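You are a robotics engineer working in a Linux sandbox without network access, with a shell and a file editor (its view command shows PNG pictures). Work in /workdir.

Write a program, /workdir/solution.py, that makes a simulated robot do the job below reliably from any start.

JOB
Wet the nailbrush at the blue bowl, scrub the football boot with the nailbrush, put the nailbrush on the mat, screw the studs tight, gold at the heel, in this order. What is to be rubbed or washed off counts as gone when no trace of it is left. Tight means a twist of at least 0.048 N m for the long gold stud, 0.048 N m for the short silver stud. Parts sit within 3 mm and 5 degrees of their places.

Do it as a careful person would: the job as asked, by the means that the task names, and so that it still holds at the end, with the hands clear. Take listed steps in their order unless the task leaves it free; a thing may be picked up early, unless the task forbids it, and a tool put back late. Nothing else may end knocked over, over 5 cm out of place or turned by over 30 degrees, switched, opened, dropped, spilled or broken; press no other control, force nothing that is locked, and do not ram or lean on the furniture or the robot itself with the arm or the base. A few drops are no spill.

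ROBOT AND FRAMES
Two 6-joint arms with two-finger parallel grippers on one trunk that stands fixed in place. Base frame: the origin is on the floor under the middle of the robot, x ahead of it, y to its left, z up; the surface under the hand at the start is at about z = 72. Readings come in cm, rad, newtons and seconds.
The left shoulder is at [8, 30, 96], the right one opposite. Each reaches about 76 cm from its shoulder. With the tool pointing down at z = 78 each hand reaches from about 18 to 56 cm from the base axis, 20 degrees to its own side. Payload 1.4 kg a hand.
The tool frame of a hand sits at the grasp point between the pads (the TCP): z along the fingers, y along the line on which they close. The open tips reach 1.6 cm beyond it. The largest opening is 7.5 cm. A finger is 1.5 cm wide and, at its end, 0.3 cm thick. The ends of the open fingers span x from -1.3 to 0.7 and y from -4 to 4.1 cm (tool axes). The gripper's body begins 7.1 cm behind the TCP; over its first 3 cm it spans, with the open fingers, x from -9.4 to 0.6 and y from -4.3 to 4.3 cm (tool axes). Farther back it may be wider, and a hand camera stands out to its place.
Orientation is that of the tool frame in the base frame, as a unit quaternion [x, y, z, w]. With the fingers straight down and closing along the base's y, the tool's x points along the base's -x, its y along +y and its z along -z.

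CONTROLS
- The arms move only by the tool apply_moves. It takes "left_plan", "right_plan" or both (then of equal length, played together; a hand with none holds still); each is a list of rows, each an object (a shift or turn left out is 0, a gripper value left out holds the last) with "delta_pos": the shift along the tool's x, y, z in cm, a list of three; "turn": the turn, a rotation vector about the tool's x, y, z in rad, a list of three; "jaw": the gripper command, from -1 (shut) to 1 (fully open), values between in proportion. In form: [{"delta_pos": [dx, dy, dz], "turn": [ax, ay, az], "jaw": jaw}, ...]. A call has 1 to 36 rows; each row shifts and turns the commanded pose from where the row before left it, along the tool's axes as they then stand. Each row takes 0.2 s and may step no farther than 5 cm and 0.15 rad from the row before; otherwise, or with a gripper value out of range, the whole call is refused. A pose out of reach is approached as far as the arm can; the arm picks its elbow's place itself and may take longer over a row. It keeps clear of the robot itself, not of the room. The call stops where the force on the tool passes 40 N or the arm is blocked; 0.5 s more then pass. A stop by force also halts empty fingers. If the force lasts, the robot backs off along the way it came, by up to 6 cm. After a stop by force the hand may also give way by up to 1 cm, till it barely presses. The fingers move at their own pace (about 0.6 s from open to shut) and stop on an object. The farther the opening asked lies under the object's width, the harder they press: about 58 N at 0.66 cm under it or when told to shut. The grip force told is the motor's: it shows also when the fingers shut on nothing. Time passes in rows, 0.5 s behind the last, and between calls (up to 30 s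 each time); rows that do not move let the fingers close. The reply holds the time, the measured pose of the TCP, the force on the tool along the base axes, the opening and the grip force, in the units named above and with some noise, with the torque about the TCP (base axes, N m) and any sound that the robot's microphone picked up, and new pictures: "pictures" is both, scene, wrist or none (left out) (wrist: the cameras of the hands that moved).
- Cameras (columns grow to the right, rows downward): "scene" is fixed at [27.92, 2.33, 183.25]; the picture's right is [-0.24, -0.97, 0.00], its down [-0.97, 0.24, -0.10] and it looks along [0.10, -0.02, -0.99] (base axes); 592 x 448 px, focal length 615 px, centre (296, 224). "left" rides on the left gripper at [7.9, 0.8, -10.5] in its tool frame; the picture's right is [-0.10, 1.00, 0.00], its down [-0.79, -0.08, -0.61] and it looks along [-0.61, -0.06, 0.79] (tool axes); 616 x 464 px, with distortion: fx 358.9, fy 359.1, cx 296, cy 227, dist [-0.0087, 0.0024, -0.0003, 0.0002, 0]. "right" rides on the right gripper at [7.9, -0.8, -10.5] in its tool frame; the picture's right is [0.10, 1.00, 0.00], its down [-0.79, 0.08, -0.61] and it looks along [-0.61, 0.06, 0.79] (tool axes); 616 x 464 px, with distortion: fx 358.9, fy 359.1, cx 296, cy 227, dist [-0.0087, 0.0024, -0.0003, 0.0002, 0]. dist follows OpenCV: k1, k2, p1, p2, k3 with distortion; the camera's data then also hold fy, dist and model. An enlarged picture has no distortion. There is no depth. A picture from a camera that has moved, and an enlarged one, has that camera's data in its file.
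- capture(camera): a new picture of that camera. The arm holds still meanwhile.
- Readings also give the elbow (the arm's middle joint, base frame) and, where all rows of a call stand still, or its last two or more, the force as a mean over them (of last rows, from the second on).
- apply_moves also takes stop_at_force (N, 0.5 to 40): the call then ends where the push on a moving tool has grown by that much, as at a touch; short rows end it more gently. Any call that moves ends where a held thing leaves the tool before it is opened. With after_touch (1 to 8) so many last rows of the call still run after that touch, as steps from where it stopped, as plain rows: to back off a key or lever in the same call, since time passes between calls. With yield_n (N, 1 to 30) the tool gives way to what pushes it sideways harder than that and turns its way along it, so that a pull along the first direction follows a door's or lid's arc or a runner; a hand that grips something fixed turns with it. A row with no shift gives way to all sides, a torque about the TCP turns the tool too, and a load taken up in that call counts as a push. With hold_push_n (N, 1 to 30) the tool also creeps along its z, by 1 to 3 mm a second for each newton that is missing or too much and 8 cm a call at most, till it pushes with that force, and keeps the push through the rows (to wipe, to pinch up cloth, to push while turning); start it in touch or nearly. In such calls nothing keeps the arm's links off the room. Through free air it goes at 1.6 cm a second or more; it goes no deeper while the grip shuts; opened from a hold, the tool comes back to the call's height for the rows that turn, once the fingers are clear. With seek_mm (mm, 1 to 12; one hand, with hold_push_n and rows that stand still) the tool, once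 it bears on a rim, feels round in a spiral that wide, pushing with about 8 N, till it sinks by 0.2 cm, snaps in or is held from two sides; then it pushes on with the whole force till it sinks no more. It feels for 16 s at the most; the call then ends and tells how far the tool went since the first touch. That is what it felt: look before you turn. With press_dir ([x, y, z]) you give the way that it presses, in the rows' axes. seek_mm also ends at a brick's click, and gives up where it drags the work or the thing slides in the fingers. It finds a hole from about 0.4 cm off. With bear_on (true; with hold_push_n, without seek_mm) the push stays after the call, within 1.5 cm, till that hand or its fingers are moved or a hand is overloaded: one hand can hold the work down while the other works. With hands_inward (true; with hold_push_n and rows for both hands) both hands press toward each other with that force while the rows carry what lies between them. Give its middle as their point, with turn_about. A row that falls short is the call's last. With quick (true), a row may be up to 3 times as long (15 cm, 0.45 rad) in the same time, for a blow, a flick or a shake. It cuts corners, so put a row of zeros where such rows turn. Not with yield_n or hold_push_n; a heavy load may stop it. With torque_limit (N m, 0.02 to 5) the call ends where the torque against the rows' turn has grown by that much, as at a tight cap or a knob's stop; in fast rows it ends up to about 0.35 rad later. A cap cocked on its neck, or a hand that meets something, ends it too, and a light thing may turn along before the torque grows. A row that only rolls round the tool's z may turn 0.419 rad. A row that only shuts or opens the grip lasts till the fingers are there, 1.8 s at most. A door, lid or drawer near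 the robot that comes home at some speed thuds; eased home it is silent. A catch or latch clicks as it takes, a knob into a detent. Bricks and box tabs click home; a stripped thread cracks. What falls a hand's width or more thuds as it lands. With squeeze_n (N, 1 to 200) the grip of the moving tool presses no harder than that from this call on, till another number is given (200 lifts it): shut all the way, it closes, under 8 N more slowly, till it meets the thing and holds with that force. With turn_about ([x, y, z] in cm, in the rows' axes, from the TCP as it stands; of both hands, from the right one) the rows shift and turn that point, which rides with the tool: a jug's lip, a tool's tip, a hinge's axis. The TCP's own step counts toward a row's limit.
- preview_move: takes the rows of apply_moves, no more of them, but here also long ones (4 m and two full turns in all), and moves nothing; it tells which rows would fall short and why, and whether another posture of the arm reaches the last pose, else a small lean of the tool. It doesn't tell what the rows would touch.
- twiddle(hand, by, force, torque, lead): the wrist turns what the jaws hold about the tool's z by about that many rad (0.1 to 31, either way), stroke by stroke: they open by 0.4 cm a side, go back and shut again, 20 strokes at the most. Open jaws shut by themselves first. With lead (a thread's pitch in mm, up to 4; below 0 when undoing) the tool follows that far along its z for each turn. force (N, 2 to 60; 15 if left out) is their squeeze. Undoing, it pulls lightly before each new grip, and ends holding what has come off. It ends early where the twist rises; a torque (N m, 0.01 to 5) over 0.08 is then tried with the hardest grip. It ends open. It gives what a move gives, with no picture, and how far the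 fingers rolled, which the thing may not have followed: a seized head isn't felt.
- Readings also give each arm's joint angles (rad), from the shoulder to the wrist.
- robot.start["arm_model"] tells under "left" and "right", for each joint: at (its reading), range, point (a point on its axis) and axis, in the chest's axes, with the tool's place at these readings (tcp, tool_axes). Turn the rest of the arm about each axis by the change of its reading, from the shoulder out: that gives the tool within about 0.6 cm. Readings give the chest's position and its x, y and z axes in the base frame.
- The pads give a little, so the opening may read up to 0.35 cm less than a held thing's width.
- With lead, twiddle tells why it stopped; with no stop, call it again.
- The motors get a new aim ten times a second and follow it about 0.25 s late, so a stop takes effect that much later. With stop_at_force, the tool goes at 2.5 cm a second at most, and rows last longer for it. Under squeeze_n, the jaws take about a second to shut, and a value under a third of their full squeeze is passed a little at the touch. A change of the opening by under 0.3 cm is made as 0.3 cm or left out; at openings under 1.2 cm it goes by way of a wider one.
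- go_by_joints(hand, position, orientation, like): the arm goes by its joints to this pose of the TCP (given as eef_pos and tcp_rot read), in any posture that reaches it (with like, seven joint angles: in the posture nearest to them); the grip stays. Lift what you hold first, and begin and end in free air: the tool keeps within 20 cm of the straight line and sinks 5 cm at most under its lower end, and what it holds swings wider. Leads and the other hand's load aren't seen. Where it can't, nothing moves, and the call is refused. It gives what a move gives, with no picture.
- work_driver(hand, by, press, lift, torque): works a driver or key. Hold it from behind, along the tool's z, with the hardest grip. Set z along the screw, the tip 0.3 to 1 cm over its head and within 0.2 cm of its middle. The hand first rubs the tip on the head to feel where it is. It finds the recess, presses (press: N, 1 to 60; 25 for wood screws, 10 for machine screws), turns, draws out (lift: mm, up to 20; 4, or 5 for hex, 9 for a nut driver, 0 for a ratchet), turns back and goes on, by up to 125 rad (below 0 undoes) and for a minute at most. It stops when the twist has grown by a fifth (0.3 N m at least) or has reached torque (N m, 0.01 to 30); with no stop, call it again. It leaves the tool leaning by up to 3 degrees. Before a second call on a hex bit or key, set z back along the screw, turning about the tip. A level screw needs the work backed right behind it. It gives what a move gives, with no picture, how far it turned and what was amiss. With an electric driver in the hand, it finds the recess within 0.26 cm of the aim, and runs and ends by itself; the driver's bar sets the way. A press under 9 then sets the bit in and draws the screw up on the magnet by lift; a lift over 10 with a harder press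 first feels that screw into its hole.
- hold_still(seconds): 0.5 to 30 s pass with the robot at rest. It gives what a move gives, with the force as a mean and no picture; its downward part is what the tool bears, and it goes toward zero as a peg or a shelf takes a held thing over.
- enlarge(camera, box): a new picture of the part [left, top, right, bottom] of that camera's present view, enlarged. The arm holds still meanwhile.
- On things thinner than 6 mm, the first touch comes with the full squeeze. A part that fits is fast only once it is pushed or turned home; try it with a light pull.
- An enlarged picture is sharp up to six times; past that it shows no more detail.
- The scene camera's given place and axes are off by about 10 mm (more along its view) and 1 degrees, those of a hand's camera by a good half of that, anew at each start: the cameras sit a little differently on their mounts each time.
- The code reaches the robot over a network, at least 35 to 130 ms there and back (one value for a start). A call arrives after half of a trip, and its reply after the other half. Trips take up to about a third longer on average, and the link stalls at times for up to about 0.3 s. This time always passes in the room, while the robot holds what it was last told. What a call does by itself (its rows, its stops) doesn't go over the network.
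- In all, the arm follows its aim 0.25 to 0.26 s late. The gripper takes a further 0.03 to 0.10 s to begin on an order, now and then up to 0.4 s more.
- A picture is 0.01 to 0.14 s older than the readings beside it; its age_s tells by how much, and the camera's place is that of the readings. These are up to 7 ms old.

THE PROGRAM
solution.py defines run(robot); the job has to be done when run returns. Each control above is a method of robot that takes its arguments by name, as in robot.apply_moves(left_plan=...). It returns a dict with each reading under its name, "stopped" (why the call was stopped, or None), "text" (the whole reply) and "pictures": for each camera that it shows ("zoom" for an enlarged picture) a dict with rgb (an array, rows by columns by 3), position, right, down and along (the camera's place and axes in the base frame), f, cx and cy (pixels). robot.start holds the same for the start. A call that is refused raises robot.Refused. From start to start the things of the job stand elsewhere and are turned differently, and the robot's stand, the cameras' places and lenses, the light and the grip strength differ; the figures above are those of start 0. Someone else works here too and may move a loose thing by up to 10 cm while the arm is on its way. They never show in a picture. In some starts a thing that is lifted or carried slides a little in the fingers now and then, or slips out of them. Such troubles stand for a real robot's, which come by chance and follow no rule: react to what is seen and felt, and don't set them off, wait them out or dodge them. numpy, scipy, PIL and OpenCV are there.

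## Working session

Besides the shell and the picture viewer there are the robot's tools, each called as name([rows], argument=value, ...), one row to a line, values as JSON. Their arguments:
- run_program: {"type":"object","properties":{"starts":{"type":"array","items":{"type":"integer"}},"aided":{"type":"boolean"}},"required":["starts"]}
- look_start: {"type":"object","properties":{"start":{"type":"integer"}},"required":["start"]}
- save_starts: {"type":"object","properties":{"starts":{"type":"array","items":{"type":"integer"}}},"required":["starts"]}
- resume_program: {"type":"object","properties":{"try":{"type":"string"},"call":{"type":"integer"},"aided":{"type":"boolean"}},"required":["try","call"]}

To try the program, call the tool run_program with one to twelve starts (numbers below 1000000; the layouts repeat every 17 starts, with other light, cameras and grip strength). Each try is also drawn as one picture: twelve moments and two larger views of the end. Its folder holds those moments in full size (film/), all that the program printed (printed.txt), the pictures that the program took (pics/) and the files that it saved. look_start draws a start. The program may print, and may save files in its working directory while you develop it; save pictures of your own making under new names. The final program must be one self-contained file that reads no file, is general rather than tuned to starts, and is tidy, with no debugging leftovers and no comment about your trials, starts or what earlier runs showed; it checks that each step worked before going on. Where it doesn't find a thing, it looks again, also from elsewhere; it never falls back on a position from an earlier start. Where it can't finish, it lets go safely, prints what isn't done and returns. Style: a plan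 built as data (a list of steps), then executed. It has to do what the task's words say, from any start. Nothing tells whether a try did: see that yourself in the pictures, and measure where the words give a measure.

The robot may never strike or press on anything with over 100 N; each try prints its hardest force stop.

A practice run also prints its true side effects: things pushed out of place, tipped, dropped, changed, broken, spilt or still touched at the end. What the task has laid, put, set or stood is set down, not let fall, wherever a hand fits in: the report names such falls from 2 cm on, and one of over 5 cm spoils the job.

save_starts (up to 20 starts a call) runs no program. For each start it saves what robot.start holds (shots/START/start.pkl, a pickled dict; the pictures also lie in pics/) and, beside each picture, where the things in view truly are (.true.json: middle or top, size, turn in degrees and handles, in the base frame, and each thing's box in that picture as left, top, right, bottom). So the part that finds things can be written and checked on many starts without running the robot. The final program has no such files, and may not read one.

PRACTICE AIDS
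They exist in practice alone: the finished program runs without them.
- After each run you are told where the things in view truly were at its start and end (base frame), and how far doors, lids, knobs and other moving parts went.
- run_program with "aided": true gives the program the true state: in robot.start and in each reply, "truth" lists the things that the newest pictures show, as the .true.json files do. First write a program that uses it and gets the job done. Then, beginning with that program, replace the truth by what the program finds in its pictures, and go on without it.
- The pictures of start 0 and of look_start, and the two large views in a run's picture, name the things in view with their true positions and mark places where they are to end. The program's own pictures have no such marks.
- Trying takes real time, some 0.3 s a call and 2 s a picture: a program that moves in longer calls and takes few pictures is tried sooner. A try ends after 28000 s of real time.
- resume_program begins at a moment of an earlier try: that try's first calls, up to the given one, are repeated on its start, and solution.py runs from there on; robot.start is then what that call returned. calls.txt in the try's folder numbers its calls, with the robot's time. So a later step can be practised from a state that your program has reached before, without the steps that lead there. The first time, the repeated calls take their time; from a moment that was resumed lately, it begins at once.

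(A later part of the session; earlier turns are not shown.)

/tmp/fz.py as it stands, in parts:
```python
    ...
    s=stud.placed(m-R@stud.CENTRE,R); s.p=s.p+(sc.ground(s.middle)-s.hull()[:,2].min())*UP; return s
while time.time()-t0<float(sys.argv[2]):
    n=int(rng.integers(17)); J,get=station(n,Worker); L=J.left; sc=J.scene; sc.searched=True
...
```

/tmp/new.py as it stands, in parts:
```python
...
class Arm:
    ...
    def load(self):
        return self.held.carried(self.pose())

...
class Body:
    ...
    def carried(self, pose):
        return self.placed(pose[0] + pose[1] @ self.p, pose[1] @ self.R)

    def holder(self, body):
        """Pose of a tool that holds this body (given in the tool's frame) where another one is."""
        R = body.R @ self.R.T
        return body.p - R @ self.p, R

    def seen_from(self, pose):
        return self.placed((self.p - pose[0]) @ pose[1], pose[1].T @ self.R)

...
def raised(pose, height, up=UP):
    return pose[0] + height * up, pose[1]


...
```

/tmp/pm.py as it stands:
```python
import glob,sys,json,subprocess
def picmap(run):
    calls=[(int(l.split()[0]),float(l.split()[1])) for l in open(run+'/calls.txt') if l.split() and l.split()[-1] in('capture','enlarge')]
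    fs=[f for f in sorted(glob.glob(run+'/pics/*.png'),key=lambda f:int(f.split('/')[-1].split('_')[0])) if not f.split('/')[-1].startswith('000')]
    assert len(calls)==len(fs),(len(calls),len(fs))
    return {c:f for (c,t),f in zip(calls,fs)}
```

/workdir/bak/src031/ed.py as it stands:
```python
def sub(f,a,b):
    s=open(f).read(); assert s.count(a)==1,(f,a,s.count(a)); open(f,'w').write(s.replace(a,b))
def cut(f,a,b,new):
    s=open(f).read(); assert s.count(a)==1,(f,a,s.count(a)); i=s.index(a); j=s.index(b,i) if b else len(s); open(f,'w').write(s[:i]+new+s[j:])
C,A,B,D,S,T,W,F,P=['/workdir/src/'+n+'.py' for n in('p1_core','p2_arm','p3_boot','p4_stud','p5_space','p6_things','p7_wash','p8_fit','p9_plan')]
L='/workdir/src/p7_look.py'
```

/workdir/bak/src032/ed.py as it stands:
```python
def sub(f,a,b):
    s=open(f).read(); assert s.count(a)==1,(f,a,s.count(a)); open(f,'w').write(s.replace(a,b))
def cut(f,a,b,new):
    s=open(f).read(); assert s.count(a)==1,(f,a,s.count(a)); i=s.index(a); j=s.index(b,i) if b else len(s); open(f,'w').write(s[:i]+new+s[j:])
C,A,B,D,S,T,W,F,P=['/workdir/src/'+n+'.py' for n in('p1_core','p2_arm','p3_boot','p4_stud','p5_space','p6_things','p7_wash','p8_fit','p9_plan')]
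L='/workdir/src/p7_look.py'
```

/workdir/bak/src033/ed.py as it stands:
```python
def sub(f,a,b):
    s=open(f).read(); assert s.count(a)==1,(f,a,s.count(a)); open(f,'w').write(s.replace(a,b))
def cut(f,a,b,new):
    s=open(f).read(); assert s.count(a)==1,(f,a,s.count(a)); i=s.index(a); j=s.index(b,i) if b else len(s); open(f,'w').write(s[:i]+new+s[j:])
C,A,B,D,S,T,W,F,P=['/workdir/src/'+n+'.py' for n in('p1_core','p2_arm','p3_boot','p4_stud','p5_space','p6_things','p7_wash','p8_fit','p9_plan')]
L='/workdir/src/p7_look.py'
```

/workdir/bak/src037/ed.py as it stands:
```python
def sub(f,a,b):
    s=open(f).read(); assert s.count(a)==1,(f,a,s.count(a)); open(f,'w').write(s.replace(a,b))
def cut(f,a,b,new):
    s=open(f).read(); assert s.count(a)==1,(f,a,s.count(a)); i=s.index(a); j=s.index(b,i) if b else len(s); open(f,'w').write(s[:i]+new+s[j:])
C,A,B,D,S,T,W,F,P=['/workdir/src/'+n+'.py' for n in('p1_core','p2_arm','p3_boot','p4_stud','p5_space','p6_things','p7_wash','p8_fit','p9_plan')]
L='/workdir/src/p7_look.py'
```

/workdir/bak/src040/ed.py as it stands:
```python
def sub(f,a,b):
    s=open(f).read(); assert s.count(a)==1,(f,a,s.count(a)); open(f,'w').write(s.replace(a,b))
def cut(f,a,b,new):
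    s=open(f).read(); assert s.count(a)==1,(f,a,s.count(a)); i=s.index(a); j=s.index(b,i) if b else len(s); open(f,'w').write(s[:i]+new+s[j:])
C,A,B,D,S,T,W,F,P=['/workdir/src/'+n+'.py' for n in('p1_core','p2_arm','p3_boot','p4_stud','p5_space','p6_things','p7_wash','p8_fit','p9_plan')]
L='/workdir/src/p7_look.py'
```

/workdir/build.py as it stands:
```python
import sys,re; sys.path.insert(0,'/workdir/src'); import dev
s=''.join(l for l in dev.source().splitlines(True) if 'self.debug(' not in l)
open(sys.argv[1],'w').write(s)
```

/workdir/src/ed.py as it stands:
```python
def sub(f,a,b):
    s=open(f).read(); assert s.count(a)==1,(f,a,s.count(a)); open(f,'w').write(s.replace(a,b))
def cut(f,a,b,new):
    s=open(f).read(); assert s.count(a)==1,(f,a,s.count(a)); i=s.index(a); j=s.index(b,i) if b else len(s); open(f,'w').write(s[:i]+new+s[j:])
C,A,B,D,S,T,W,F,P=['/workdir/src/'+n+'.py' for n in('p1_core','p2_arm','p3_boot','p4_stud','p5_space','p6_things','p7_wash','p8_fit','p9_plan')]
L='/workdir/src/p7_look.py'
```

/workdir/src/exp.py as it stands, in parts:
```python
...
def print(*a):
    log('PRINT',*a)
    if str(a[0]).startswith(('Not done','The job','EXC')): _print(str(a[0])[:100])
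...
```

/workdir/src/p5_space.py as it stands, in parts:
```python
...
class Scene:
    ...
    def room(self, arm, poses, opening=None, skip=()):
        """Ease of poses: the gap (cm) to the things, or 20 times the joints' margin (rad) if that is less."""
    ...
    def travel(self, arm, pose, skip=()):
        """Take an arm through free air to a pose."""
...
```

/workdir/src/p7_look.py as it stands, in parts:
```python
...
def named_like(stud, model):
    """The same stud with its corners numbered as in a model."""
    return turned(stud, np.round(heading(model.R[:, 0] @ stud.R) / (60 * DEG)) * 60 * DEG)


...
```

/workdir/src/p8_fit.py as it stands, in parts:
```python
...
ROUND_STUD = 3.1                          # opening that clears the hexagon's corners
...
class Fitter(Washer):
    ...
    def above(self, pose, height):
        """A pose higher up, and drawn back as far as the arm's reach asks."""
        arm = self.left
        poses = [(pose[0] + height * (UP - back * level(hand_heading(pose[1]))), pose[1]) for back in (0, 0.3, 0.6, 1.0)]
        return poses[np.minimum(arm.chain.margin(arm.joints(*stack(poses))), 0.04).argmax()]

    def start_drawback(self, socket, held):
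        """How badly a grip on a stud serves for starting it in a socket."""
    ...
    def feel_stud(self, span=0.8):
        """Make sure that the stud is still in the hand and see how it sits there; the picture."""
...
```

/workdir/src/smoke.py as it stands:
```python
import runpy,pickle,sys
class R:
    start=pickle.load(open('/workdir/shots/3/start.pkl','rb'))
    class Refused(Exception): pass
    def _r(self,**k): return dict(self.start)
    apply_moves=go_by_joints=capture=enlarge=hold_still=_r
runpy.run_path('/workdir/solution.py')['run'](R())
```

```bash
cd /workdir; cat > /tmp/e2.py <<'EOF'
exec(open('/workdir/src/ed.py').read())
sub(F,'''        arm = self.left
        self.scene.travel(arm, raised(arm.held.holder(place), 2.6))
        self.feel_stud()
        pose = named_like(arm.held.carried(arm.pose()), place).seen_from(arm.pose()).holder(place)
''','''        arm, planned = self.left, self.left.held.holder(place)
        self.scene.travel(arm, raised(planned, 2.6))
        self.feel_stud()
        pose = named_like(arm.load(), place).seen_from(arm.pose()).holder(place)
        pose = pose if self.scene.room(arm, [pose], ROUND_STUD)[0] > -0.1 else planned
''')
EOF
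python3 /tmp/e2.py; cat runs/041_start184/printed.txt; awk '/run_down 0/{p=1} p' runs/041_start184/log.txt | grep -v "^    shut\|^    turned" | cut -c1-170 | head -70; sed -n 345,380p runs/041_start182/log.txt | cut -c1-170
```

```text
The job is done.
t1850 #986 run_down 0
   see 151 g 0.52 mid [57.86 24.27 87.34] t0 y-7 in [1.94 0.05 2.89] lean 49 | old stud [57.0, 23.7, 87.5] y113.0 t0
   see 152 g 0.59 mid [57.92 24.27 87.3 ] t0 y-7 in [ 0.1  -0.13  1.43] lean 49 | old stud [57.0, 23.7, 87.5] y113.0 t0
   see 153 g 0.58 mid [57.95 24.26 87.17] t1 y-61 in [ 0.32 -0.19  1.38] lean 51 | old stud [57.0, 23.7, 87.4] y-2.0 t0
   see 154 g 0.58 mid [57.95 24.26 87.13] t1 y-73 in [ 0.37 -0.09  1.38] lean 51 | old stud [57.0, 23.7, 87.4] y-73.0 t0
   see 155 g 0.52 mid [57.95 24.24 87.05] t1 y-67 in [ 0.37 -0.24  1.33] lean 51 | old stud [57.0, 23.7, 87.3] y-66.0 t0
   see 156 g 0.53 mid [57.93 24.26 86.94] t1 y-67 in [ 0.45 -0.32  1.28] lean 51 | old stud [57.0, 23.8, 87.2] y174.0 t0
   see 157 g 0.51 mid [57.93 24.28 86.82] t2 y-67 in [ 0.62 -0.24  1.34] lean 52 | old stud [57.0, 23.8, 87.1] y54.0 t0
    ! 1081 apply_moves stopped in row 14 (left hand): the torque grew by the amount asked; the commanded pose is now the measured one stopped in row 14 (left hand): the t
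   see 158 g 0.49 mid [57.99 24.27 86.92] t0 y-36 in [ 2.25 -0.13  3.12] lean 50 | old stud [57.0, 23.8, 87.1] y-36.0 t0
   see 159 g 0.52 mid [57.98 24.24 86.76] t1 y-36 in [ 0.43 -0.21  1.48] lean 51 | old stud [57.0, 23.8, 87.1] y-36.0 t0
DONE screw a gold stud tight in the far heel socket t 2116.3 cpu 98
FROZEN state13.pkl at call 1096
   take? g [-21.59  -2.95 -13.54] t89 7.54 3.1 in [ 0.22 -0.    1.32] lean -49 yaw -44
t2116 #1096 take_stud 3.1
   exa 160 g 0.51 mid [34.74 11.2  72.68] t90 y-134 in [1.2  0.05 3.91] lean -50 | old stud [33.5, 11.3, 72.8] y46.0 t90
   see 161 g 0.59 mid [34.72 11.11 72.63] t90 y-133 in [ 0.12 -0.07  1.47] lean -50 | old stud [33.5, 11.3, 72.8] y46.0 t90
   see 162 g 0.58 mid [34.76 11.15 72.64] t90 y-133 in [0.14 0.09 1.32] lean -50 | old stud [33.5, 11.3, 72.8] y46.0 t90
   see 163 g 0.58 mid [34.79 11.18 72.63] t90 y-133 in [ 0.16 -0.03  1.32] lean -50 | old stud [33.5, 11.3, 72.8] y46.0 t90
    taken t2142 at [34.71 11.16 72.59] yaw -42.1 open 1.81 grip 33.1 F [ 0.4  -0.13  1.26] M [0.01, 0.07, 0.02]  
   see 164 g 0.51 mid [35.05 11.05 75.75] t90 y-133 in [ 0.15 -0.    1.33] lean -49 | old stud [33.7, 11.2, 75.9] y47.0 t90
   lay [-16.   -18.   -12.62] t40
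t2144 #1122 lay_stud
   see 165 g 0.49 mid [39.85 -3.45 76.22] t40 y82 in [ 0.15 -0.    1.33] lean -49 | old stud [39.1, -3.4, 76.4] y7.0 t40
   take? g [-16.01 -17.85 -12.63] t40 1.70 3.1 in [0.22 0.   1.32] lean 45 yaw 44
t2160 #1129 take_stud 3.1
   exa 166 g 0.46 mid [39.9  -3.4  73.79] t35 y79 in [ 0.21 -0.13  3.75] lean 40 | old stud [39.1, -3.4, 74.0] y9.0 t35
   see 167 g 0.56 mid [39.95 -3.35 73.82] t35 y80 in [ 0.13 -0.01  1.38] lean 45 | old stud [39.1, -3.4, 74.0] y9.0 t35
    taken t2178 at [39.9  -3.42 73.85] yaw 45.2 open 1.81 grip 34.7 F [ 1.1  -0.96  0.28] M [0.01, 0.03, 0.02]  
   see 168 g 0.53 mid [39.89 -3.31 76.65] t35 y80 in [ 0.12 -0.    1.38] lean 46 | old stud [39.1, -3.4, 76.8] y10.0 t35
t2180 #1143 start_thread 1
   see 169 g 0.52 mid [53.57 24.05 91.22] t1 y84 in [0.11 0.   1.4 ] lean 45 | old stud [52.7, 23.6, 91.4] y23.0 t1
   seat 170 0.47 [53.69 24.22 86.49] [-0.02  0.11  0.09]
   see 171 g 0.53 mid [53.58 24.1  87.65] t0 y84 in [ 0.11 -0.    1.39] lean 45 | old stud [52.7, 23.7, 87.9] y23.0 t1
   seat 172 0.44 [53.77 24.26 86.4 ] [ 0.07  0.16 -0.  ]
   see 173 g 0.54 mid [53.68 24.17 87.7 ] t1 y84 in [ 0.11 -0.    1.39] lean 45 | old stud [52.8, 23.8, 88.0] y24.0 t1
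   seat 174 0.43 [53.81 24.23 86.4 ] [ 0.1   0.13 -0.  ]
    first turn 54 -68 t2200 at [53.73 24.29 87.2 ] yaw -67.2 open 1.81 grip 33.8 F [-6.4 -1.7  0.5] M [0.15, 0.18, 0.09]  
    pulled t2202 at [53.74 24.28 87.32] yaw -67.7 open 1.81 grip 34.0 F [-0.6 -2.7 -8.1] M [-0.03, -0.03, 0.04]  
    pulled t2204 at [53.73 24.28 87.33] yaw -67.7 open 1.81 grip 34.3 F [-1.6 -2.8 -7.7] M [-0.1, -0.06, 0.04]  
   see 175 g 0.55 mid [53.79 24.13 87.35] t1 y-39 in [ 0.09 -0.    1.42] lean 44 | old stud [52.9, 23.8, 87.5] y-100.0 t0
t2208 #1165 run_down 1
   see 176 g 0.50 mid [53.82 24.25 87.22] t0 y-39 in [ 2.01 -0.12  2.98] lean 49 | old stud [52.9, 23.8, 87.5] y-100.0 t0
   see 177 g 0.49 mid [53.86 24.21 87.23] t1 y-40 in [ 0.31 -0.08  1.48] lean 50 | old stud [52.9, 23.8, 87.5] y-100.0 t0
   see 178 g 0.58 mid [53.82 24.27 87.14] t1 y-58 in [ 0.26 -0.02  1.44] lean 51 | old stud [52.9, 23.8, 87.4] y-178.0 t0
   see 179 g 0.57 mid [53.84 24.25 87.06] t1 y-60 in [ 0.22 -0.28  1.37] lean 51 | old stud [52.9, 23.8, 87.3] y119.0 t0
   see 180 g 0.54 mid [53.82 24.24 87.02] t1 y-87 in [ 0.24 -0.22  1.42] lean 51 | old stud [52.9, 23.8, 87.3] y33.0 t0
   see 181 g 0.52 mid [53.82 24.25 86.96] t1 y-52 in [ 0.2  -0.3   1.44] lean 51 | old stud [52.9, 23.8, 87.3] y67.0 t0
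   see 182 g 0.54 mid [53.79 24.25 86.84] t1 y-52 in [ 0.24 -0.46  1.43] lean 51 | old stud [52.9, 23.8, 87.2] y8.0 t0
   see 183 g 0.53 mid [53.8  24.25 86.83] t1 y-43 in [ 0.29 -0.5   1.49] lean 51 | old stud [52.9, 23.8, 87.1] y-104.0 t0
   see 184 g 0.52 mid [53.82 24.25 86.8 ] t1 y-40 in [ 0.29 -0.47  1.45] lean 51 | old stud [52.9, 23.8, 87.1] y140.0 t0
    ! 1272 apply_moves stopped in row 6 (left hand): the torque grew by the amount asked; the commanded pose is now the measured one stopped in row 6 (left hand): the tor
   see 185 g 0.50 mid [53.78 24.32 86.83] t0 y-7 in [2.29 0.02 3.08] lean 49 | old stud [52.9, 23.8, 87.1] y112.0 t0
   see 186 g 0.54 mid [53.77 24.31 86.77] t2 y-8 in [ 0.57 -0.07  1.5 ] lean 52 | old stud [52.9, 23.8, 87.1] y112.0 t0
DONE screw a gold stud tight in the near heel socket t 2488.6 cpu 115
FROZEN state14.pkl at call 1287
DONE free the hands t 2493.1 cpu 115
FROZEN state15.pkl at call 1288
t2493 #1288 locate right mat
t2497 #1290 find_brush right
   found True 187 0.94/0.94 [ 40.4 -19.9  74.1] y101 t0.0 truth [41.3, -19.8, 74.1] y-80.0 t0
DONE leave the brush on the mat t 2505.7 cpu 117
FROZEN state16.pkl at call 1295
DONE clear the hands t 2512.6 cpu 118
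FROZEN state17.pkl at call 1296
PRINT The job is done.
   see 140 s 0.53 mid [33.6  15.02 72.96] t178 y-151 in [ 0.54 -0.08  1.43] lean 176 | ver stud [33.7, 15.8, 73.0] y-149.0 t180
   see 141 s 0.55 mid [33.65 15.06 72.97] t178 y-151 in [ 0.11 -0.03  1.28] lean 175 | ver stud [33.7, 15.8, 73.0] y-149.0 t180
    taken t1545 at [33.57 15.13 72.94] yaw -30.6 open 1.58 grip 37.3 F [-0.58 -0.07  0.43] M [-0.01, -0.01, 0.06]  
   see 142 s 0.42 mid [33.81 15.15 75.76] t178 y-151 in [ 0.12 -0.    1.28] lean 175 | ver stud [33.9, 15.7, 75.8] y-150.0 t180
   lay [-16.   -18.   -12.46] t120
t1547 #784 lay_stud
   see 143 s 0.55 mid [38.46  1.03 76.21] t121 y-148 in [ 0.11 -0.01  1.28] lean 176 | ver stud [38.6, 2.1, 76.2] y-146.0 t120
   take? s [-15.86 -18.22 -12.46] t120 6.57 3.1 in [0.22 0.   1.32] lean 115 yaw -42
t1562 #791 take_stud 3.1
   exa 144 s 0.47 mid [38.17  0.36 74.07] t120 y-155 in [ 0.39 -0.45  3.7 ] lean 117 | ver stud [38.6, 1.1, 73.8] y-154.0 t120
   take? s [-16.42 -18.3  -12.48] t120 7.37 3.1 in [ 0.22 -0.    1.32] lean 130 yaw -24
t1569 #796 take_stud 3.1
   exa 145 s 0.35 mid [38.36  0.27 73.89] t121 y-155 in [ 0.12 -0.02  3.7 ] lean 131 | ver stud [38.6, 1.1, 73.8] y-154.0 t120
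   see 146 s 0.49 mid [38.4   0.22 73.81] t129 y-161 in [ 0.13 -0.05  1.34] lean 139 | ver stud [38.6, 1.1, 73.8] y-154.0 t120
   see 147 s 0.58 mid [38.31  0.23 74.02] t119 y-153 in [ 0.33 -0.02  1.2 ] lean 125 | ver stud [38.6, 1.1, 73.8] y-154.0 t120
   see 148 s 0.56 mid [38.32  0.3  73.98] t119 y-154 in [ 0.1  -0.01  1.11] lean 127 | ver stud [38.6, 1.1, 73.8] y-154.0 t120
   see 149 s 0.52 mid [38.26  0.23 73.95] t119 y-154 in [ 0.23 -0.12  1.36] lean 128 | ver stud [38.6, 1.1, 73.8] y-154.0 t120
   see 150 s 0.57 mid [38.26  0.24 73.96] t119 y-154 in [ 0.24 -0.    1.35] lean 127 | ver stud [38.6, 1.1, 73.8] y-154.0 t120
    taken t1603 at [38.23  0.21 73.99] yaw -21.1 open 1.82 grip 36.5 F [ 1.45 -1.33 -0.13] M [0.01, 0.02, 0.01]  
   see 151 s 0.46 mid [38.33  0.27 76.85] t120 y-153 in [0.2  0.   1.34] lean 128 | ver stud [38.6, 1.1, 76.7] y-154.0 t121
   lay [-16.    18.   -12.64] t90
t1605 #831 lay_stud
   see 152 s 0.42 mid [38.75 36.47 75.75] t95 y-59 in [0.18 0.01 1.34] lean 132 | ver stud [38.5, 36.9, 75.9] y-51.0 t92
   take? s [-16.34  17.86 -12.63] t90 6.66 3.1 in [-0.15  0.    1.35] lean 60 yaw 41
t1619 #838 take_stud 3.1
   exa 153 s 0.40 mid [38.35 36.64 73.84] t90 y-48 in [-1.09  0.29  3.67] lean 61 | ver stud [38.4, 37.1, 73.7] y-46.0 t90
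   see 154 s 0.60 mid [38.35 36.63 73.84] t91 y-48 in [-0.14 -0.11  1.13] lean 60 | ver stud [38.4, 37.1, 73.7] y-46.0 t90
   see 155 s 0.58 mid [38.37 36.46 73.84] t91 y-48 in [-0.08  0.01  1.22] lean 60 | ver stud [38.4, 37.1, 73.7] y-46.0 t90
    taken t1644 at [38.15 36.25 73.92] yaw 43.4 open 1.82 grip 36.2 F [ 0.6   0.14 -0.01] M [-0.01, -0.01, 0.01]  
   see 156 s 0.49 mid [38.1  36.43 76.49] t91 y-49 in [-0.08  0.01  1.22] lean 60 | ver stud [38.2, 37.0, 76.4] y-48.0 t91
   lay [-16.     6.   -12.63] t40
t1646 #860 lay_stud
   see 157 s 0.52 mid [38.74 24.68 76.14] t41 y-47 in [-0.08  0.01  1.22] lean 60 | ver stud [38.6, 25.3, 76.4] y-46.0 t41
   take? s [-16.26   5.99 -12.62] t40 1.00 3.1 in [ 0.22 -0.    1.32] lean 45 yaw -10
t1661 #867 take_stud 3.1
   exa 158 s 0.47 mid [38.62 24.69 73.54] t34 y-45 in [0.65 0.04 4.25] lean 40 | ver stud [38.5, 25.3, 73.8] y-44.0 t35
```

```bash
cd /workdir; python3 - <<'EOF'
L=[l.split() for l in open('runs/040_start184/calls.txt')]
L=[l for l in L if l and l[0].isdigit()]
s=''
for a,b in zip(L,L[1:]):
    if float(b[1])>1850:
        k={'apply_moves':'m','enlarge':'E','capture':'C','go_by_joints':'\nJ[%s %s]'%(b[0],b[1])}.get(b[3],b[3]); s+=k
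print(s)
EOF
```

```text
m
J[979 1851.9]EmmmEmmmmmmmmmmmmmmmmmmmmEmmmmmmmmmmmmmmm
J[1021 1948.5]m
J[1023 1950.5]EmmmEmmmmmEmmmmmmmmmm
J[1045 1984.3]m
J[1047 1986.3]EmmmEmmmmmEmmmmmmmmmmmmmmmmmmmm
J[1079 2050.7]m
J[1081 2052.7]EmmmEmmmmmEmmmmmmmmmmmmmmm
J[1108 2103.7]m
J[1110 2105.7]EmmmEmmmmmEmmmmmmmmmm
J[1132 2140.4]m
J[1134 2142.4]EmmmEmmmmmEmmmmmmmmmm
J[1156 2177.9]m
J[1158 2179.9]EmmmEmmmmmEmmmmmmmmmm
J[1180 2213.4]m
J[1182 2215.6]EmmmEmmmmmEmmmmmmmmmm
J[1204 2249.9]m
J[1206 2252.1]EmmmEmmmmmEmmmmm
J[1223 2274.4]m
J[1225 2276.4]EmmmEmmmmmmm
J[1238 2296.0]mEmmmmmmEmmmmEmmmEmEmmmmmmm
J[1266 2338.1]mEmmmmmmEmmmEm
J[1281 2357.0]mEEmmmEmmmmmEmmmmmEmmmEmmEmmmEmmmm
J[1316 2396.3]EmmmEmmmmmmmmmmmmmmmmmmmmEmmmmmmmmmmmmmmmmmmmmEmmmmm
J[1369 2520.4]m
J[1371 2522.3]EmmmEmmmmmEmmmmmmmmmmmmmmmmmmmm
J[1403 2586.2]m
J[1405 2588.2]EmmmEmmmmmEmmmmmmmmmm
J[1427 2623.6]m
J[1429 2625.6]EmmmEmmmmmEmmmmmmmmmmmmmmm
J[1456 2676.1]m
J[1458 2678.3]EmmmEmmmmmEmmmmmmmmmmmmmmm
J[1485 2726.8]m
J[1487 2728.9]EmmmEmmmmmEmmmmm
J[1504 2753.1]m
J[1506 2758.8]EmmmEmmmmmmmCmmCmCm
```

```bash
cd /workdir; python3 build.py solution.py && python3 lint.py solution.py; cp solution.py bak/solution_042.py; cp -r src bak/src042; diff bak/solution_040.py solution.py; cd /tmp/start3 && timeout 100 python3 /workdir/src/smoke.py | tail -3 | cut -c1-200; cd /tmp; sed -i 's/float(sys.argv\[2\])/float(sys.argv[2])/' fz.py; python3 fz.py 5 20 | cut -c1-150 | tail -3
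```

```text
undefined set()
unused globals {'ROUNDING'}
unused methods set()
stored never read set()
unknown attrs set()
long lines 0 128
2298,2299c2298,2300
<         ways = [(holding_axes(held, 0, tilt * DEG), abs(tilt) / 40) for tilt in (0, 40, -40, 90, -90, cone, -cone)]
<         ways += [(spin(UP, -hand_heading(now)) @ now, 0.5)] if abs(held.axis[1]) > 0.2 else []
---
>         ways = [(holding_axes(held, 0, tilt * DEG), abs(tilt) / 40)
>                 for tilt in (0, 40, -40, 90, -90, cone, -cone, 140, -140, 180)]
>         ways.append((spin(UP, -hand_heading(now)) @ now, 0.5 if abs(held.axis[1]) > 0.2 else 5))
2306,2312c2307,2314
<         studs, drawbacks = zip(*options)
<         room = np.min([scene.room(arm, [raised(held.holder(stud), up) for stud in studs], ROUND_STUD) for up in (0, 2.6)], 0)
<         drawbacks = np.where(room > 0.05, drawbacks + 0.1 / (abs(room) + 0.05), np.inf)
<         tried = [i for i in np.argsort(drawbacks + 0.01 * np.sin(np.arange(len(studs))))[:30] if room[i] > 0.05]
<         if not tried:
<             raise Trouble("there is no place to put the stud down")
<         return studs[min(tried, key=lambda i: 0.3 * drawbacks[i] + self.best_take(studs[i], socket)[0])]
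---
>         for height in (0, 0.5, 1.0):                 # above the ground, where the fingers have no room lower down
>             studs = [stud.placed(stud.p + height * UP, stud.R) for stud, _ in options]
>             room = np.min([scene.room(arm, [raised(held.holder(s), up) for s in studs], ROUND_STUD) for up in (0, 2.6)], 0)
>             drawbacks = np.where(room > 0.05, [drawback for _, drawback in options] + 0.1 / (abs(room) + 0.05), np.inf)
>             best = [i for i in np.argsort(drawbacks + 0.01 * np.sin(np.arange(len(studs))))[:30] if room[i] > 0.05]
>             if best:
>                 return studs[min(best, key=lambda i: 0.3 * drawbacks[i] + self.best_take(studs[i], socket)[0])]
>         raise Trouble("there is no place to put the stud down")
2374,2375c2376,2377
<         arm = self.left
<         self.scene.travel(arm, raised(arm.held.holder(place), 2.6))
---
>         arm, planned = self.left, self.left.held.holder(place)
>         self.scene.travel(arm, raised(planned, 2.6))
2377c2379,2380
<         pose = named_like(arm.held.carried(arm.pose()), place).seen_from(arm.pose()).holder(place)
---
>         pose = named_like(arm.load(), place).seen_from(arm.pose()).holder(place)
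>         pose = pose if self.scene.room(arm, [pose], ROUND_STUD)[0] > -0.1 else planned
clear the hands: the left arm did not get there
clear the hands: the left arm did not get there
Not done: find the boot, the bowl, the brush and the mat; calibrate the left hand; calibrate the right hand; make sure of the mat's place; wet the brush at the bowl; scrub the boot; put the brush on t
ok L7 silver t180 at [-12.1 -12. ]: take(7.6 hl163) lay(t120) take(6.4 hl95) lay(t40) take(0.4 hl39)
ok L6 silver t90 at [-13.6 -16.5]: take(7.0 hl94) lay(t40) take(0.9 hl37)
ok L11 silver t120 at [ -8.  -12.5]: take(7.9 hl-76) lay(t90) take(7.3 hl53)
```

run_program(starts=[188,189,190,191,193,194,195,196,197,198,199,200])

```text
start 188: the program ran to its end; ended at 2604 s after 1279 calls; force stops 0; side effects: none; picture: runs/042_start188/film.png
truly, at the start (base frame, cm): nailbrush middle [31.9, -20.1, 74.1], turned 90.0 degrees; blue bowl middle [54.4, -24.8, 74.5], turned -122.0 degrees; football boot middle [50.0, 14.0, 82.0], turned -90.0 degrees; mat top [36.5, -20.0, 72.3], turned -90.0 degrees; long gold stud middle [32.5, 24.6, 74.1], turned -175.0 degrees; long gold stud middle [32.5, 12.6, 74.1], turned -98.0 degrees; short silver stud middle [42.7, 31.4, 73.9], turned 116.0 degrees; short silver stud middle [40.4, 21.9, 73.9], turned 146.0 degrees; short silver stud middle [32.6, 3.8, 73.9], turned 123.0 degrees; iron shoe last middle [50.0, 14.0, 79.0], turned -90.0 degrees; small green work board middle [45.0, 14.0, 72.9], turned -90.0 degrees; leaflet middle [80.9, 48.5, 85.3], turned -90.0 degrees
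truly, at the end (base frame, cm): nailbrush middle [36.0, -19.4, 74.1], turned -70.0 degrees; blue bowl middle [54.3, -24.7, 74.5], turned -122.0 degrees; football boot middle [49.9, 14.1, 82.0], turned -90.0 degrees; mat top [36.5, -20.0, 72.3], turned -90.0 degrees; long gold stud middle [47.8, 23.8, 87.1], turned 23.0 degrees; long gold stud middle [51.9, 23.8, 87.1], turned 83.0 degrees; short silver stud middle [52.5, 5.6, 86.9], turned -116.0 degrees; short silver stud middle [47.0, 11.3, 86.9], turned -114.0 degrees; short silver stud middle [47.0, 5.6, 86.9], turned -59.0 degrees; short silver stud middle [53.3, 11.3, 86.9], turned -110.0 degrees
wet the brush at the bowl: stopped in row 4 (right hand): the held thing left the tool; the commanded pose is now the measured one
screw a silver stud tight in the far toe socket: stopped in row 12 (left hand): the held thing left the tool; the commanded pose is now the measured one
The job is done.

start 189: the program ran to its end; ended at 2631 s after 1302 calls; force stops 0; side effects: none; picture: runs/042_start189/film.png
truly, at the start (base frame, cm): nailbrush middle [42.3, -8.2, 74.1], turned 34.0 degrees; blue bowl middle [71.9, -10.8, 74.5], turned 80.0 degrees; football boot middle [60.0, 24.0, 82.0], turned -90.0 degrees; mat top [46.5, -10.0, 72.3], turned -90.0 degrees; long gold stud middle [42.9, 33.0, 74.1], turned 57.0 degrees; long gold stud middle [51.4, 22.9, 74.1], turned -152.0 degrees; short silver stud middle [49.2, 42.2, 73.9], turned 137.0 degrees; short silver stud middle [44.8, 25.6, 73.9], turned -148.0 degrees; short silver stud middle [40.8, 18.9, 73.0], turned 118.0 degrees; short silver stud middle [49.6, 7.4, 73.9], turned 40.0 degrees; small green work board middle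 [55.0, 24.0, 72.9], turned -90.0 degrees; iron shoe last middle [60.0, 24.0, 79.0], turned -90.0 degrees
truly, at the end (base frame, cm): nailbrush middle [45.7, -9.8, 74.1], turned 79.0 degrees; blue bowl middle [71.9, -10.8, 74.5], turned 80.0 degrees; football boot middle [60.2, 24.2, 82.0], turned -90.0 degrees; mat top [46.5, -10.0, 72.3], turned -90.0 degrees; long gold stud middle [62.2, 33.9, 87.1], turned -145.0 degrees; long gold stud middle [58.1, 33.9, 87.1], turned 35.0 degrees; short silver stud middle [62.8, 15.7, 86.9], turned 136.0 degrees; short silver stud middle [57.3, 21.4, 86.9], turned 21.0 degrees; short silver stud middle [63.6, 21.4, 86.9], turned -153.0 degrees; short silver stud middle [57.3, 15.7, 86.9], turned -164.0 degrees
The job is done.

start 190: the program ran to its end; ended at 2727 s after 1366 calls; force stops 0; side effects: none; picture: runs/042_start190/film.png
truly, at the start (base frame, cm): nailbrush middle [38.0, -23.5, 74.1], turned 91.0 degrees; blue bowl middle [58.7, -20.3, 74.5], turned -5.0 degrees; football boot middle [50.0, 14.0, 82.0], turned -90.0 degrees; mat top [36.5, -20.0, 72.3], turned -90.0 degrees; long gold stud middle [33.5, 24.5, 73.8], turned -76.0 degrees; long gold stud middle [40.5, 8.6, 74.1], turned -23.0 degrees; short silver stud middle [35.3, 30.7, 73.9], turned -113.0 degrees; short silver stud middle [39.5, 19.3, 73.9], turned 62.0 degrees; short silver stud middle [35.4, 2.2, 73.8], turned 48.0 degrees; short silver stud middle [48.4, -1.2, 73.9], turned -46.0 degrees; iron shoe last middle [50.0, 14.0, 79.0], turned -90.0 degrees; small green work board middle [45.0, 14.0, 72.9], turned -90.0 degrees
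truly, at the end (base frame, cm): nailbrush middle [35.9, -19.1, 74.1], turned -100.0 degrees; blue bowl middle [58.7, -20.3, 74.5], turned -5.0 degrees; football boot middle [50.3, 13.9, 82.0], turned -90.0 degrees; mat top [36.5, -20.0, 72.3], turned -90.0 degrees; long gold stud middle [48.2, 23.6, 87.1], turned 174.0 degrees; long gold stud middle [52.3, 23.6, 87.1], turned 143.0 degrees; short silver stud middle [52.8, 5.4, 86.9], turned 63.0 degrees; short silver stud middle [53.6, 11.1, 86.9], turned -140.0 degrees; short silver stud middle [47.3, 5.4, 86.9], turned -28.0 degrees; short silver stud middle [48.7, -0.6, 73.8], turned -33.0 degrees
screw a silver stud tight in the near middle socket: the stud is not where it was
screw a silver stud tight in the near middle socket: the stud is not where it was
screw a silver stud tight in the near middle socket: the stud is not where it was
screw a silver stud tight in the near middle socket: the stud is not where it was
screw a silver stud tight in the near middle socket: the stud is not where it was
screw a silver stud tight in the near middle socket: the stud is not where it was
screw a silver stud tight in the near middle socket: the stud is not where it was
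screw a silver stud tight in the near middle socket: the stud is not where it was
screw a silver stud tight in the near middle socket: the stud is not where it was
screw a silver stud tight in the near middle socket: the stud is not where it was
screw a silver stud tight in the near middle socket: the stud is not where it was
screw a silver stud tight in the near middle socket: the stud is not where it was
Not done: screw a silver stud tight in the near middle socket

start 191: the program ran to its end; ended at 2652 s after 1399 calls; force stops 0; side effects: none; picture: runs/042_start191/film.png
truly, at the start (base frame, cm): nailbrush middle [42.9, -14.5, 74.1], turned -25.0 degrees; blue bowl middle [70.3, -14.5, 74.5], turned -104.0 degrees; football boot middle [60.0, 19.0, 82.0], turned -90.0 degrees; mat top [46.5, -15.0, 72.3], turned -90.0 degrees; long gold stud middle [52.2, 33.4, 74.1], turned -178.0 degrees; long gold stud middle [44.9, 15.6, 74.1], turned 124.0 degrees; short silver stud middle [37.1, 38.7, 72.8], turned 124.0 degrees; short silver stud middle [45.2, 22.2, 73.9], turned 110.0 degrees; short silver stud middle [47.5, 11.5, 74.3], turned -22.0 degrees; short silver stud middle [44.2, 5.9, 73.9], turned 123.0 degrees; small green work board middle [55.0, 19.0, 72.9], turned -90.0 degrees; iron shoe last middle [60.0, 19.0, 79.0], turned -90.0 degrees
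truly, at the end (base frame, cm): nailbrush middle [46.7, -15.0, 74.1], turned 90.0 degrees; blue bowl middle [70.3, -14.5, 74.5], turned -104.0 degrees; football boot middle [60.2, 19.1, 82.0], turned -90.0 degrees; mat top [46.5, -15.0, 72.3], turned -90.0 degrees; long gold stud middle [62.2, 28.8, 87.1], turned -30.0 degrees; long gold stud middle [58.1, 28.8, 87.1], turned -91.0 degrees; short silver stud middle [57.3, 16.3, 86.9], turned -138.0 degrees; short silver stud middle [57.3, 10.6, 86.9], turned -111.0 degrees; short silver stud middle [63.6, 16.3, 86.9], turned 135.0 degrees; short silver stud middle [62.8, 10.6, 86.9], turned -127.0 degrees
The job is done.

start 193: the program ran to its end; ended at 2569 s after 1245 calls; force stops 0; side effects: none; picture: runs/042_start193/film.png
truly, at the start (base frame, cm): nailbrush middle [46.8, -19.3, 74.1], turned 119.0 degrees; blue bowl middle [62.5, -22.9, 74.5], turned -143.0 degrees; football boot middle [55.0, 14.0, 82.0], turned -90.0 degrees; mat top [41.5, -20.0, 72.3], turned -90.0 degrees; long gold stud middle [35.0, 19.6, 72.8], turned 99.0 degrees; long gold stud middle [39.0, 11.7, 74.1], turned 87.0 degrees; short silver stud middle [38.3, 27.0, 73.9], turned 23.0 degrees; short silver stud middle [42.5, 16.5, 74.3], turned -39.0 degrees; short silver stud middle [34.8, 6.8, 72.9], turned -121.0 degrees; short silver stud middle [41.4, -2.5, 73.9], turned -140.0 degrees; iron shoe last middle [55.0, 14.0, 79.0], turned -90.0 degrees; small green work board middle [50.0, 14.0, 72.9], turned -90.0 degrees
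truly, at the end (base frame, cm): nailbrush middle [41.1, -19.0, 74.1], turned -91.0 degrees; blue bowl middle [62.5, -22.9, 74.5], turned -143.0 degrees; football boot middle [55.3, 14.1, 82.0], turned -90.0 degrees; mat top [41.5, -20.0, 72.3], turned -90.0 degrees; long gold stud middle [53.2, 23.8, 87.1], turned -5.0 degrees; long gold stud middle [57.3, 23.8, 87.1], turned -96.0 degrees; short silver stud middle [52.4, 5.6, 86.9], turned -177.0 degrees; short silver stud middle [58.7, 11.3, 86.9], turned 58.0 degrees; short silver stud middle [52.4, 11.3, 86.9], turned -51.0 degrees; short silver stud middle [57.9, 5.6, 86.9], turned 8.0 degrees
The job is done.

start 194: the program ran to its end; ended at 2678 s after 1339 calls; force stops 0; side effects: none; picture: runs/042_start194/film.png
truly, at the start (base frame, cm): nailbrush middle [31.2, -10.4, 74.1], turned -70.0 degrees; blue bowl middle [51.6, -13.8, 74.5], turned 90.0 degrees; football boot middle [50.0, 19.0, 82.0], turned -90.0 degrees; mat top [36.5, -15.0, 72.3], turned -90.0 degrees; long gold stud middle [37.5, 26.5, 74.5], turned -90.0 degrees; long gold stud middle [33.4, 16.3, 74.1], turned -130.0 degrees; short silver stud middle [28.8, 34.4, 73.0], turned 55.0 degrees; short silver stud middle [40.0, 18.0, 73.9], turned 82.0 degrees; short silver stud middle [30.9, 10.9, 73.0], turned -142.0 degrees; short silver stud middle [36.2, -0.3, 73.9], turned 11.0 degrees; iron shoe last middle [50.0, 19.0, 79.0], turned -90.0 degrees; small green work board middle [45.0, 19.0, 72.9], turned -90.0 degrees
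truly, at the end (base frame, cm): nailbrush middle [35.9, -15.4, 74.1], turned -91.0 degrees; blue bowl middle [51.6, -13.8, 74.5], turned 90.0 degrees; football boot middle [50.3, 19.1, 82.0], turned -90.0 degrees; mat top [36.5, -15.0, 72.3], turned -90.0 degrees; long gold stud middle [48.3, 28.8, 87.1], turned 90.0 degrees; long gold stud middle [52.4, 28.8, 87.1], turned -31.0 degrees; short silver stud middle [47.4, 16.3, 86.9], turned -79.0 degrees; short silver stud middle [47.3, 10.6, 86.9], turned -146.0 degrees; short silver stud middle [53.7, 16.3, 86.9], turned -46.0 degrees; short silver stud middle [52.8, 10.6, 86.9], turned -173.0 degrees
screw a gold stud tight in the near heel socket: the hand has drifted off the stud
The job is done.

start 195: the program ran to its end; ended at 2681 s after 1416 calls; force stops 0; side effects: none; picture: runs/042_start195/film.png
truly, at the start (base frame, cm): nailbrush middle [33.8, -25.6, 74.1], turned 159.0 degrees; blue bowl middle [53.2, -28.6, 74.5], turned 167.0 degrees; football boot middle [50.0, 9.0, 82.0], turned -90.0 degrees; mat top [36.5, -25.0, 72.3], turned -90.0 degrees; long gold stud middle [42.1, 14.1, 74.1], turned -19.0 degrees; long gold stud middle [33.4, 7.5, 74.1], turned 151.0 degrees; short silver stud middle [30.5, 17.4, 73.0], turned 116.0 degrees; short silver stud middle [33.7, 12.5, 73.9], turned 63.0 degrees; short silver stud middle [30.8, -1.6, 73.0], turned 59.0 degrees; short silver stud middle [34.4, -4.0, 73.9], turned 67.0 degrees; iron shoe last middle [50.0, 9.0, 79.0], turned -90.0 degrees; small green work board middle [45.0, 9.0, 72.9], turned -90.0 degrees; leaflet middle [80.9, 43.5, 85.3], turned -90.0 degrees
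truly, at the end (base frame, cm): nailbrush middle [36.9, -25.8, 74.1], turned 99.0 degrees; blue bowl middle [53.2, -28.6, 74.5], turned 166.0 degrees; football boot middle [50.1, 9.1, 82.0], turned -90.0 degrees; mat top [36.5, -25.0, 72.3], turned -90.0 degrees; long gold stud middle [52.1, 18.8, 87.1], turned 138.0 degrees; long gold stud middle [48.0, 18.8, 87.1], turned -45.0 degrees; short silver stud middle [47.1, 6.3, 86.9], turned -60.0 degrees; short silver stud middle [52.6, 0.6, 86.9], turned -122.0 degrees; short silver stud middle [53.4, 6.3, 86.9], turned -22.0 degrees; short silver stud middle [47.1, 0.6, 86.9], turned 176.0 degrees
screw a silver stud tight in the far middle socket: the stud does not get tight
The job is done.

start 196: the program ran to its end; ended at 2834 s after 1466 calls; force stops 0; side effects: none; picture: runs/042_start196/film.png
truly, at the start (base frame, cm): nailbrush middle [49.9, -21.1, 74.1], turned -95.0 degrees; blue bowl middle [67.5, -19.1, 74.5], turned -146.0 degrees; football boot middle [60.0, 14.0, 82.0], turned -90.0 degrees; mat top [46.5, -20.0, 72.3], turned -90.0 degrees; long gold stud middle [43.1, 19.2, 74.1], turned 49.0 degrees; long gold stud middle [40.9, 11.9, 73.2], turned -125.0 degrees; short silver stud middle [42.2, 31.0, 73.9], turned 104.0 degrees; short silver stud middle [44.7, 14.3, 73.7], turned 96.0 degrees; short silver stud middle [52.0, 9.0, 73.9], turned 109.0 degrees; short silver stud middle [42.4, 1.5, 73.9], turned -145.0 degrees; small green work board middle [55.0, 14.0, 72.9], turned -90.0 degrees; iron shoe last middle [60.0, 14.0, 79.0], turned -90.0 degrees
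truly, at the end (base frame, cm): nailbrush middle [45.9, -20.5, 74.1], turned -92.0 degrees; blue bowl middle [67.5, -19.1, 74.5], turned -146.0 degrees; football boot middle [60.2, 14.1, 82.0], turned -90.0 degrees; mat top [46.5, -20.0, 72.3], turned -90.0 degrees; long gold stud middle [62.2, 23.8, 87.1], turned -156.0 degrees; long gold stud middle [58.1, 23.8, 87.1], turned 25.0 degrees; short silver stud middle [57.3, 5.6, 86.9], turned -114.0 degrees; short silver stud middle [57.3, 11.3, 86.9], turned 133.0 degrees; short silver stud middle [62.8, 5.6, 86.9], turned -124.0 degrees; short silver stud middle [63.6, 11.3, 86.9], turned 1.0 degrees
screw a silver stud tight in the near middle socket: the hand has drifted off the stud
The job is done.

start 197: the program ran to its end; ended at 2811 s after 1538 calls; force stops 0; side effects: none; picture: runs/042_start197/film.png
truly, at the start (base frame, cm): nailbrush middle [44.0, -20.1, 74.1], turned -69.0 degrees; blue bowl middle [58.6, -23.8, 74.5], turned -49.0 degrees; football boot middle [60.0, 9.0, 82.0], turned -90.0 degrees; mat top [46.5, -25.0, 72.3], turned -90.0 degrees; long gold stud middle [39.4, 16.0, 72.8], turned -117.0 degrees; long gold stud middle [51.6, 4.3, 74.1], turned -42.0 degrees; short silver stud middle [37.4, 30.5, 72.8], turned 27.0 degrees; short silver stud middle [51.7, 11.3, 73.9], turned 140.0 degrees; short silver stud middle [42.9, 1.0, 73.9], turned -115.0 degrees; short silver stud middle [48.3, -7.5, 73.9], turned 60.0 degrees; small green work board middle [55.0, 9.0, 72.9], turned -90.0 degrees; iron shoe last middle [60.0, 9.0, 79.0], turned -90.0 degrees
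truly, at the end (base frame, cm): nailbrush middle [46.2, -24.7, 74.1], turned 140.0 degrees; blue bowl middle [58.6, -23.8, 74.5], turned -49.0 degrees; football boot middle [60.2, 9.1, 82.0], turned -90.0 degrees; mat top [46.5, -25.0, 72.3], turned -90.0 degrees; long gold stud middle [58.1, 18.8, 87.1], turned -132.0 degrees; long gold stud middle [62.2, 18.8, 87.1], turned 78.0 degrees; short silver stud middle [57.3, 6.2, 86.9], turned 154.0 degrees; short silver stud middle [63.6, 6.3, 86.9], turned -128.0 degrees; short silver stud middle [62.8, 0.6, 86.9], turned 40.0 degrees; short silver stud middle [57.3, 0.5, 86.9], turned -126.0 degrees
The job is done.

start 198: the program ran to its end; ended at 2894 s after 1452 calls; force stops 0; side effects: none; picture: runs/042_start198/film.png
truly, at the start (base frame, cm): nailbrush middle [34.8, -30.1, 74.1], turned 14.0 degrees; blue bowl middle [51.3, -22.0, 74.5], turned 88.0 degrees; football boot middle [50.0, 9.0, 82.0], turned -90.0 degrees; mat top [36.5, -25.0, 72.3], turned -90.0 degrees; long gold stud middle [29.7, 18.5, 72.9], turned 67.0 degrees; long gold stud middle [33.2, 4.1, 74.1], turned -130.0 degrees; short silver stud middle [40.9, 21.5, 73.9], turned -79.0 degrees; short silver stud middle [39.7, 11.8, 73.8], turned 56.0 degrees; short silver stud middle [42.0, -3.5, 73.9], turned 89.0 degrees; short silver stud middle [37.3, -10.4, 73.9], turned 137.0 degrees; iron shoe last middle [50.0, 9.0, 79.0], turned -90.0 degrees; small green work board middle [45.0, 9.0, 72.9], turned -90.0 degrees; leaflet middle [80.9, 43.5, 85.3], turned -90.0 degrees
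truly, at the end (base frame, cm): nailbrush middle [36.2, -23.0, 74.1], turned -80.0 degrees; blue bowl middle [51.3, -22.0, 74.5], turned 88.0 degrees; football boot middle [50.2, 9.2, 82.0], turned -90.0 degrees; mat top [36.5, -25.0, 72.3], turned -90.0 degrees; long gold stud middle [48.1, 18.9, 87.1], turned 105.0 degrees; long gold stud middle [52.2, 18.9, 87.1], turned 77.0 degrees; short silver stud middle [47.2, 0.7, 86.9], turned 55.0 degrees; short silver stud middle [47.2, 6.4, 86.9], turned -149.0 degrees; short silver stud middle [53.5, 6.4, 86.9], turned -177.0 degrees; short silver stud middle [52.7, 0.7, 86.9], turned -62.0 degrees
scrub the boot: the brush has slid in the fingers
The job is done.

start 199: the program ran to its end; ended at 2843 s after 1438 calls; force stops 1, the hardest at 40 N; side effects: none; picture: runs/042_start199/film.png
truly, at the start (base frame, cm): nailbrush middle [40.7, -17.7, 74.1], turned -82.0 degrees; blue bowl middle [55.0, -13.6, 74.5], turned -66.0 degrees; football boot middle [55.0, 19.0, 82.0], turned -90.0 degrees; mat top [41.5, -15.0, 72.3], turned -90.0 degrees; long gold stud middle [45.0, 34.3, 74.1], turned -12.0 degrees; long gold stud middle [45.7, 17.1, 74.1], turned 75.0 degrees; short silver stud middle [44.5, 40.1, 73.9], turned -133.0 degrees; short silver stud middle [37.4, 24.9, 73.9], turned -94.0 degrees; short silver stud middle [33.7, 15.8, 73.0], turned -149.0 degrees; short silver stud middle [37.3, 5.5, 73.9], turned 50.0 degrees; small green work board middle [50.0, 19.0, 72.9], turned -90.0 degrees; iron shoe last middle [55.0, 19.0, 79.0], turned -90.0 degrees
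truly, at the end (base frame, cm): nailbrush middle [41.4, -15.1, 74.1], turned 101.0 degrees; blue bowl middle [55.0, -13.6, 74.5], turned -67.0 degrees; football boot middle [55.2, 18.9, 82.0], turned -90.0 degrees; mat top [41.5, -15.0, 72.3], turned -90.0 degrees; long gold stud middle [57.2, 28.6, 87.1], turned 89.0 degrees; long gold stud middle [53.1, 28.7, 87.1], turned -150.0 degrees; short silver stud middle [52.2, 10.5, 86.9], turned 8.0 degrees; short silver stud middle [58.5, 16.1, 86.9], turned -180.0 degrees; short silver stud middle [52.2, 16.2, 86.9], turned 134.0 degrees; short silver stud middle [57.7, 10.4, 86.9], turned -170.0 degrees
screw a silver stud tight in the far middle socket: the stud is not where it was
screw a gold stud tight in the far heel socket: stopped in row 1 (left hand): the force on the tool passed its limit at 40 N (the readings are from after the stop); the commanded pose is now the measured one
The job is done.

start 200: the program ran to its end; ended at 2924 s after 1485 calls; force stops 0; side effects: none; picture: runs/042_start200/film.png
truly, at the start (base frame, cm): nailbrush middle [49.6, -16.2, 74.1], turned 115.0 degrees; blue bowl middle [68.0, -17.5, 74.5], turned 27.0 degrees; football boot middle [60.0, 19.0, 82.0], turned -90.0 degrees; mat top [46.5, -15.0, 72.3], turned -90.0 degrees; long gold stud middle [39.4, 30.0, 72.8], turned -42.0 degrees; long gold stud middle [44.1, 19.9, 74.1], turned 154.0 degrees; short silver stud middle [54.6, 37.9, 73.9], turned -127.0 degrees; short silver stud middle [40.7, 24.3, 73.0], turned 68.0 degrees; short silver stud middle [51.6, 14.4, 73.9], turned 113.0 degrees; short silver stud middle [43.1, 5.0, 73.9], turned 136.0 degrees; small green work board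 middle [55.0, 19.0, 72.9], turned -90.0 degrees; iron shoe last middle [60.0, 19.0, 79.0], turned -90.0 degrees
truly, at the end (base frame, cm): nailbrush middle [45.8, -14.9, 74.1], turned 90.0 degrees; blue bowl middle [68.0, -17.5, 74.5], turned 27.0 degrees; football boot middle [60.3, 19.0, 82.0], turned -90.0 degrees; mat top [46.5, -15.0, 72.3], turned -90.0 degrees; long gold stud middle [58.3, 28.7, 87.1], turned 178.0 degrees; long gold stud middle [62.4, 28.7, 87.1], turned -44.0 degrees; short silver stud middle [63.6, 16.2, 86.9], turned -104.0 degrees; short silver stud middle [57.3, 16.2, 86.9], turned -164.0 degrees; short silver stud middle [62.8, 10.5, 86.9], turned -116.0 degrees; short silver stud middle [57.3, 10.5, 86.9], turned -50.0 degrees
screw a gold stud tight in the near heel socket: the hand has drifted off the stud
screw a gold stud tight in the near heel socket: stopped in row 12 (left hand): the held thing left the tool; the commanded pose is now the measured one
screw a gold stud tight in the near heel socket: stopped in row 12 (left hand): the held thing left the tool; the commanded pose is now the measured one
screw a gold stud tight in the near heel socket: stopped in row 12 (left hand): the held thing left the tool; the commanded pose is now the measured one
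screw a gold stud tight in the near heel socket: stopped in row 12 (left hand): the held thing left the tool; the commanded pose is now the measured one
screw a gold stud tight in the near heel socket: stopped in row 12 (left hand): the held thing left the tool; the commanded pose is now the measured one
screw a gold stud tight in the near heel socket: stopped in row 12 (left hand): the held thing left the tool; the commanded pose is now the measured one
The job is done.
```

```bash
cd /workdir; cat > /tmp/seq.py <<'EOF'
import sys
exec(open('/tmp/pm.py').read())
run=sys.argv[1]; t0=float(sys.argv[2]); t1=float(sys.argv[3]) if len(sys.argv)>3 else 1e9
M=picmap(run)
L=[l.split() for l in open(run+'/calls.txt')]; L=[l for l in L if l and l[0].isdigit()]
s=''
for b in L:
    if t0<float(b[1])<t1:
        n=M[int(b[0])].split('/')[-1].split('_')[0] if int(b[0]) in M else ''
        s+={'apply_moves':'m','enlarge':'E'+n+' ','capture':'C'+n+' ','go_by_joints':'\nJ[%s %s]'%(b[0],b[1])}.get(b[3],b[3])
print(s)
EOF
python3 /tmp/seq.py runs/042_start190 1400 1800
```

```text
mmmmE791 mmmmmmmmmmE802 mmmmmmmmmmE813 mmmmmmmmmmE825 mmmmmmmmmm
J[777 1528.9]m
J[779 1534.3]E839 mmmE843 mmmmmE849 mmmmm
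J[796 1558.5]m
J[798 1562.1]E858 mmmE862 mmmmmmm
J[811 1586.1]mE873 mmC876 E877 E878 mE880 mC882 E883 mE885 mm
J[828 1621.6]mE890 mmC893 E894 E895 mE897 mC899 E900 mE902 mm
J[845 1656.2]mE908 mmC911 E912 E913 mE915 mC917 E918 mE920 mm
J[862 1691.5]mE925 mmC928 E929 E930 mE932 mC934 E935 mE937 mm
J[879 1726.5]mE942 mmC945 E946 E947 mE949 mC952 E953 mE955 mm
J[896 1761.5]mE960 mmC963 E964 E965 mE967 mC969 E970 mE972 mm
J[913 1794.3]mE977 mmm
```

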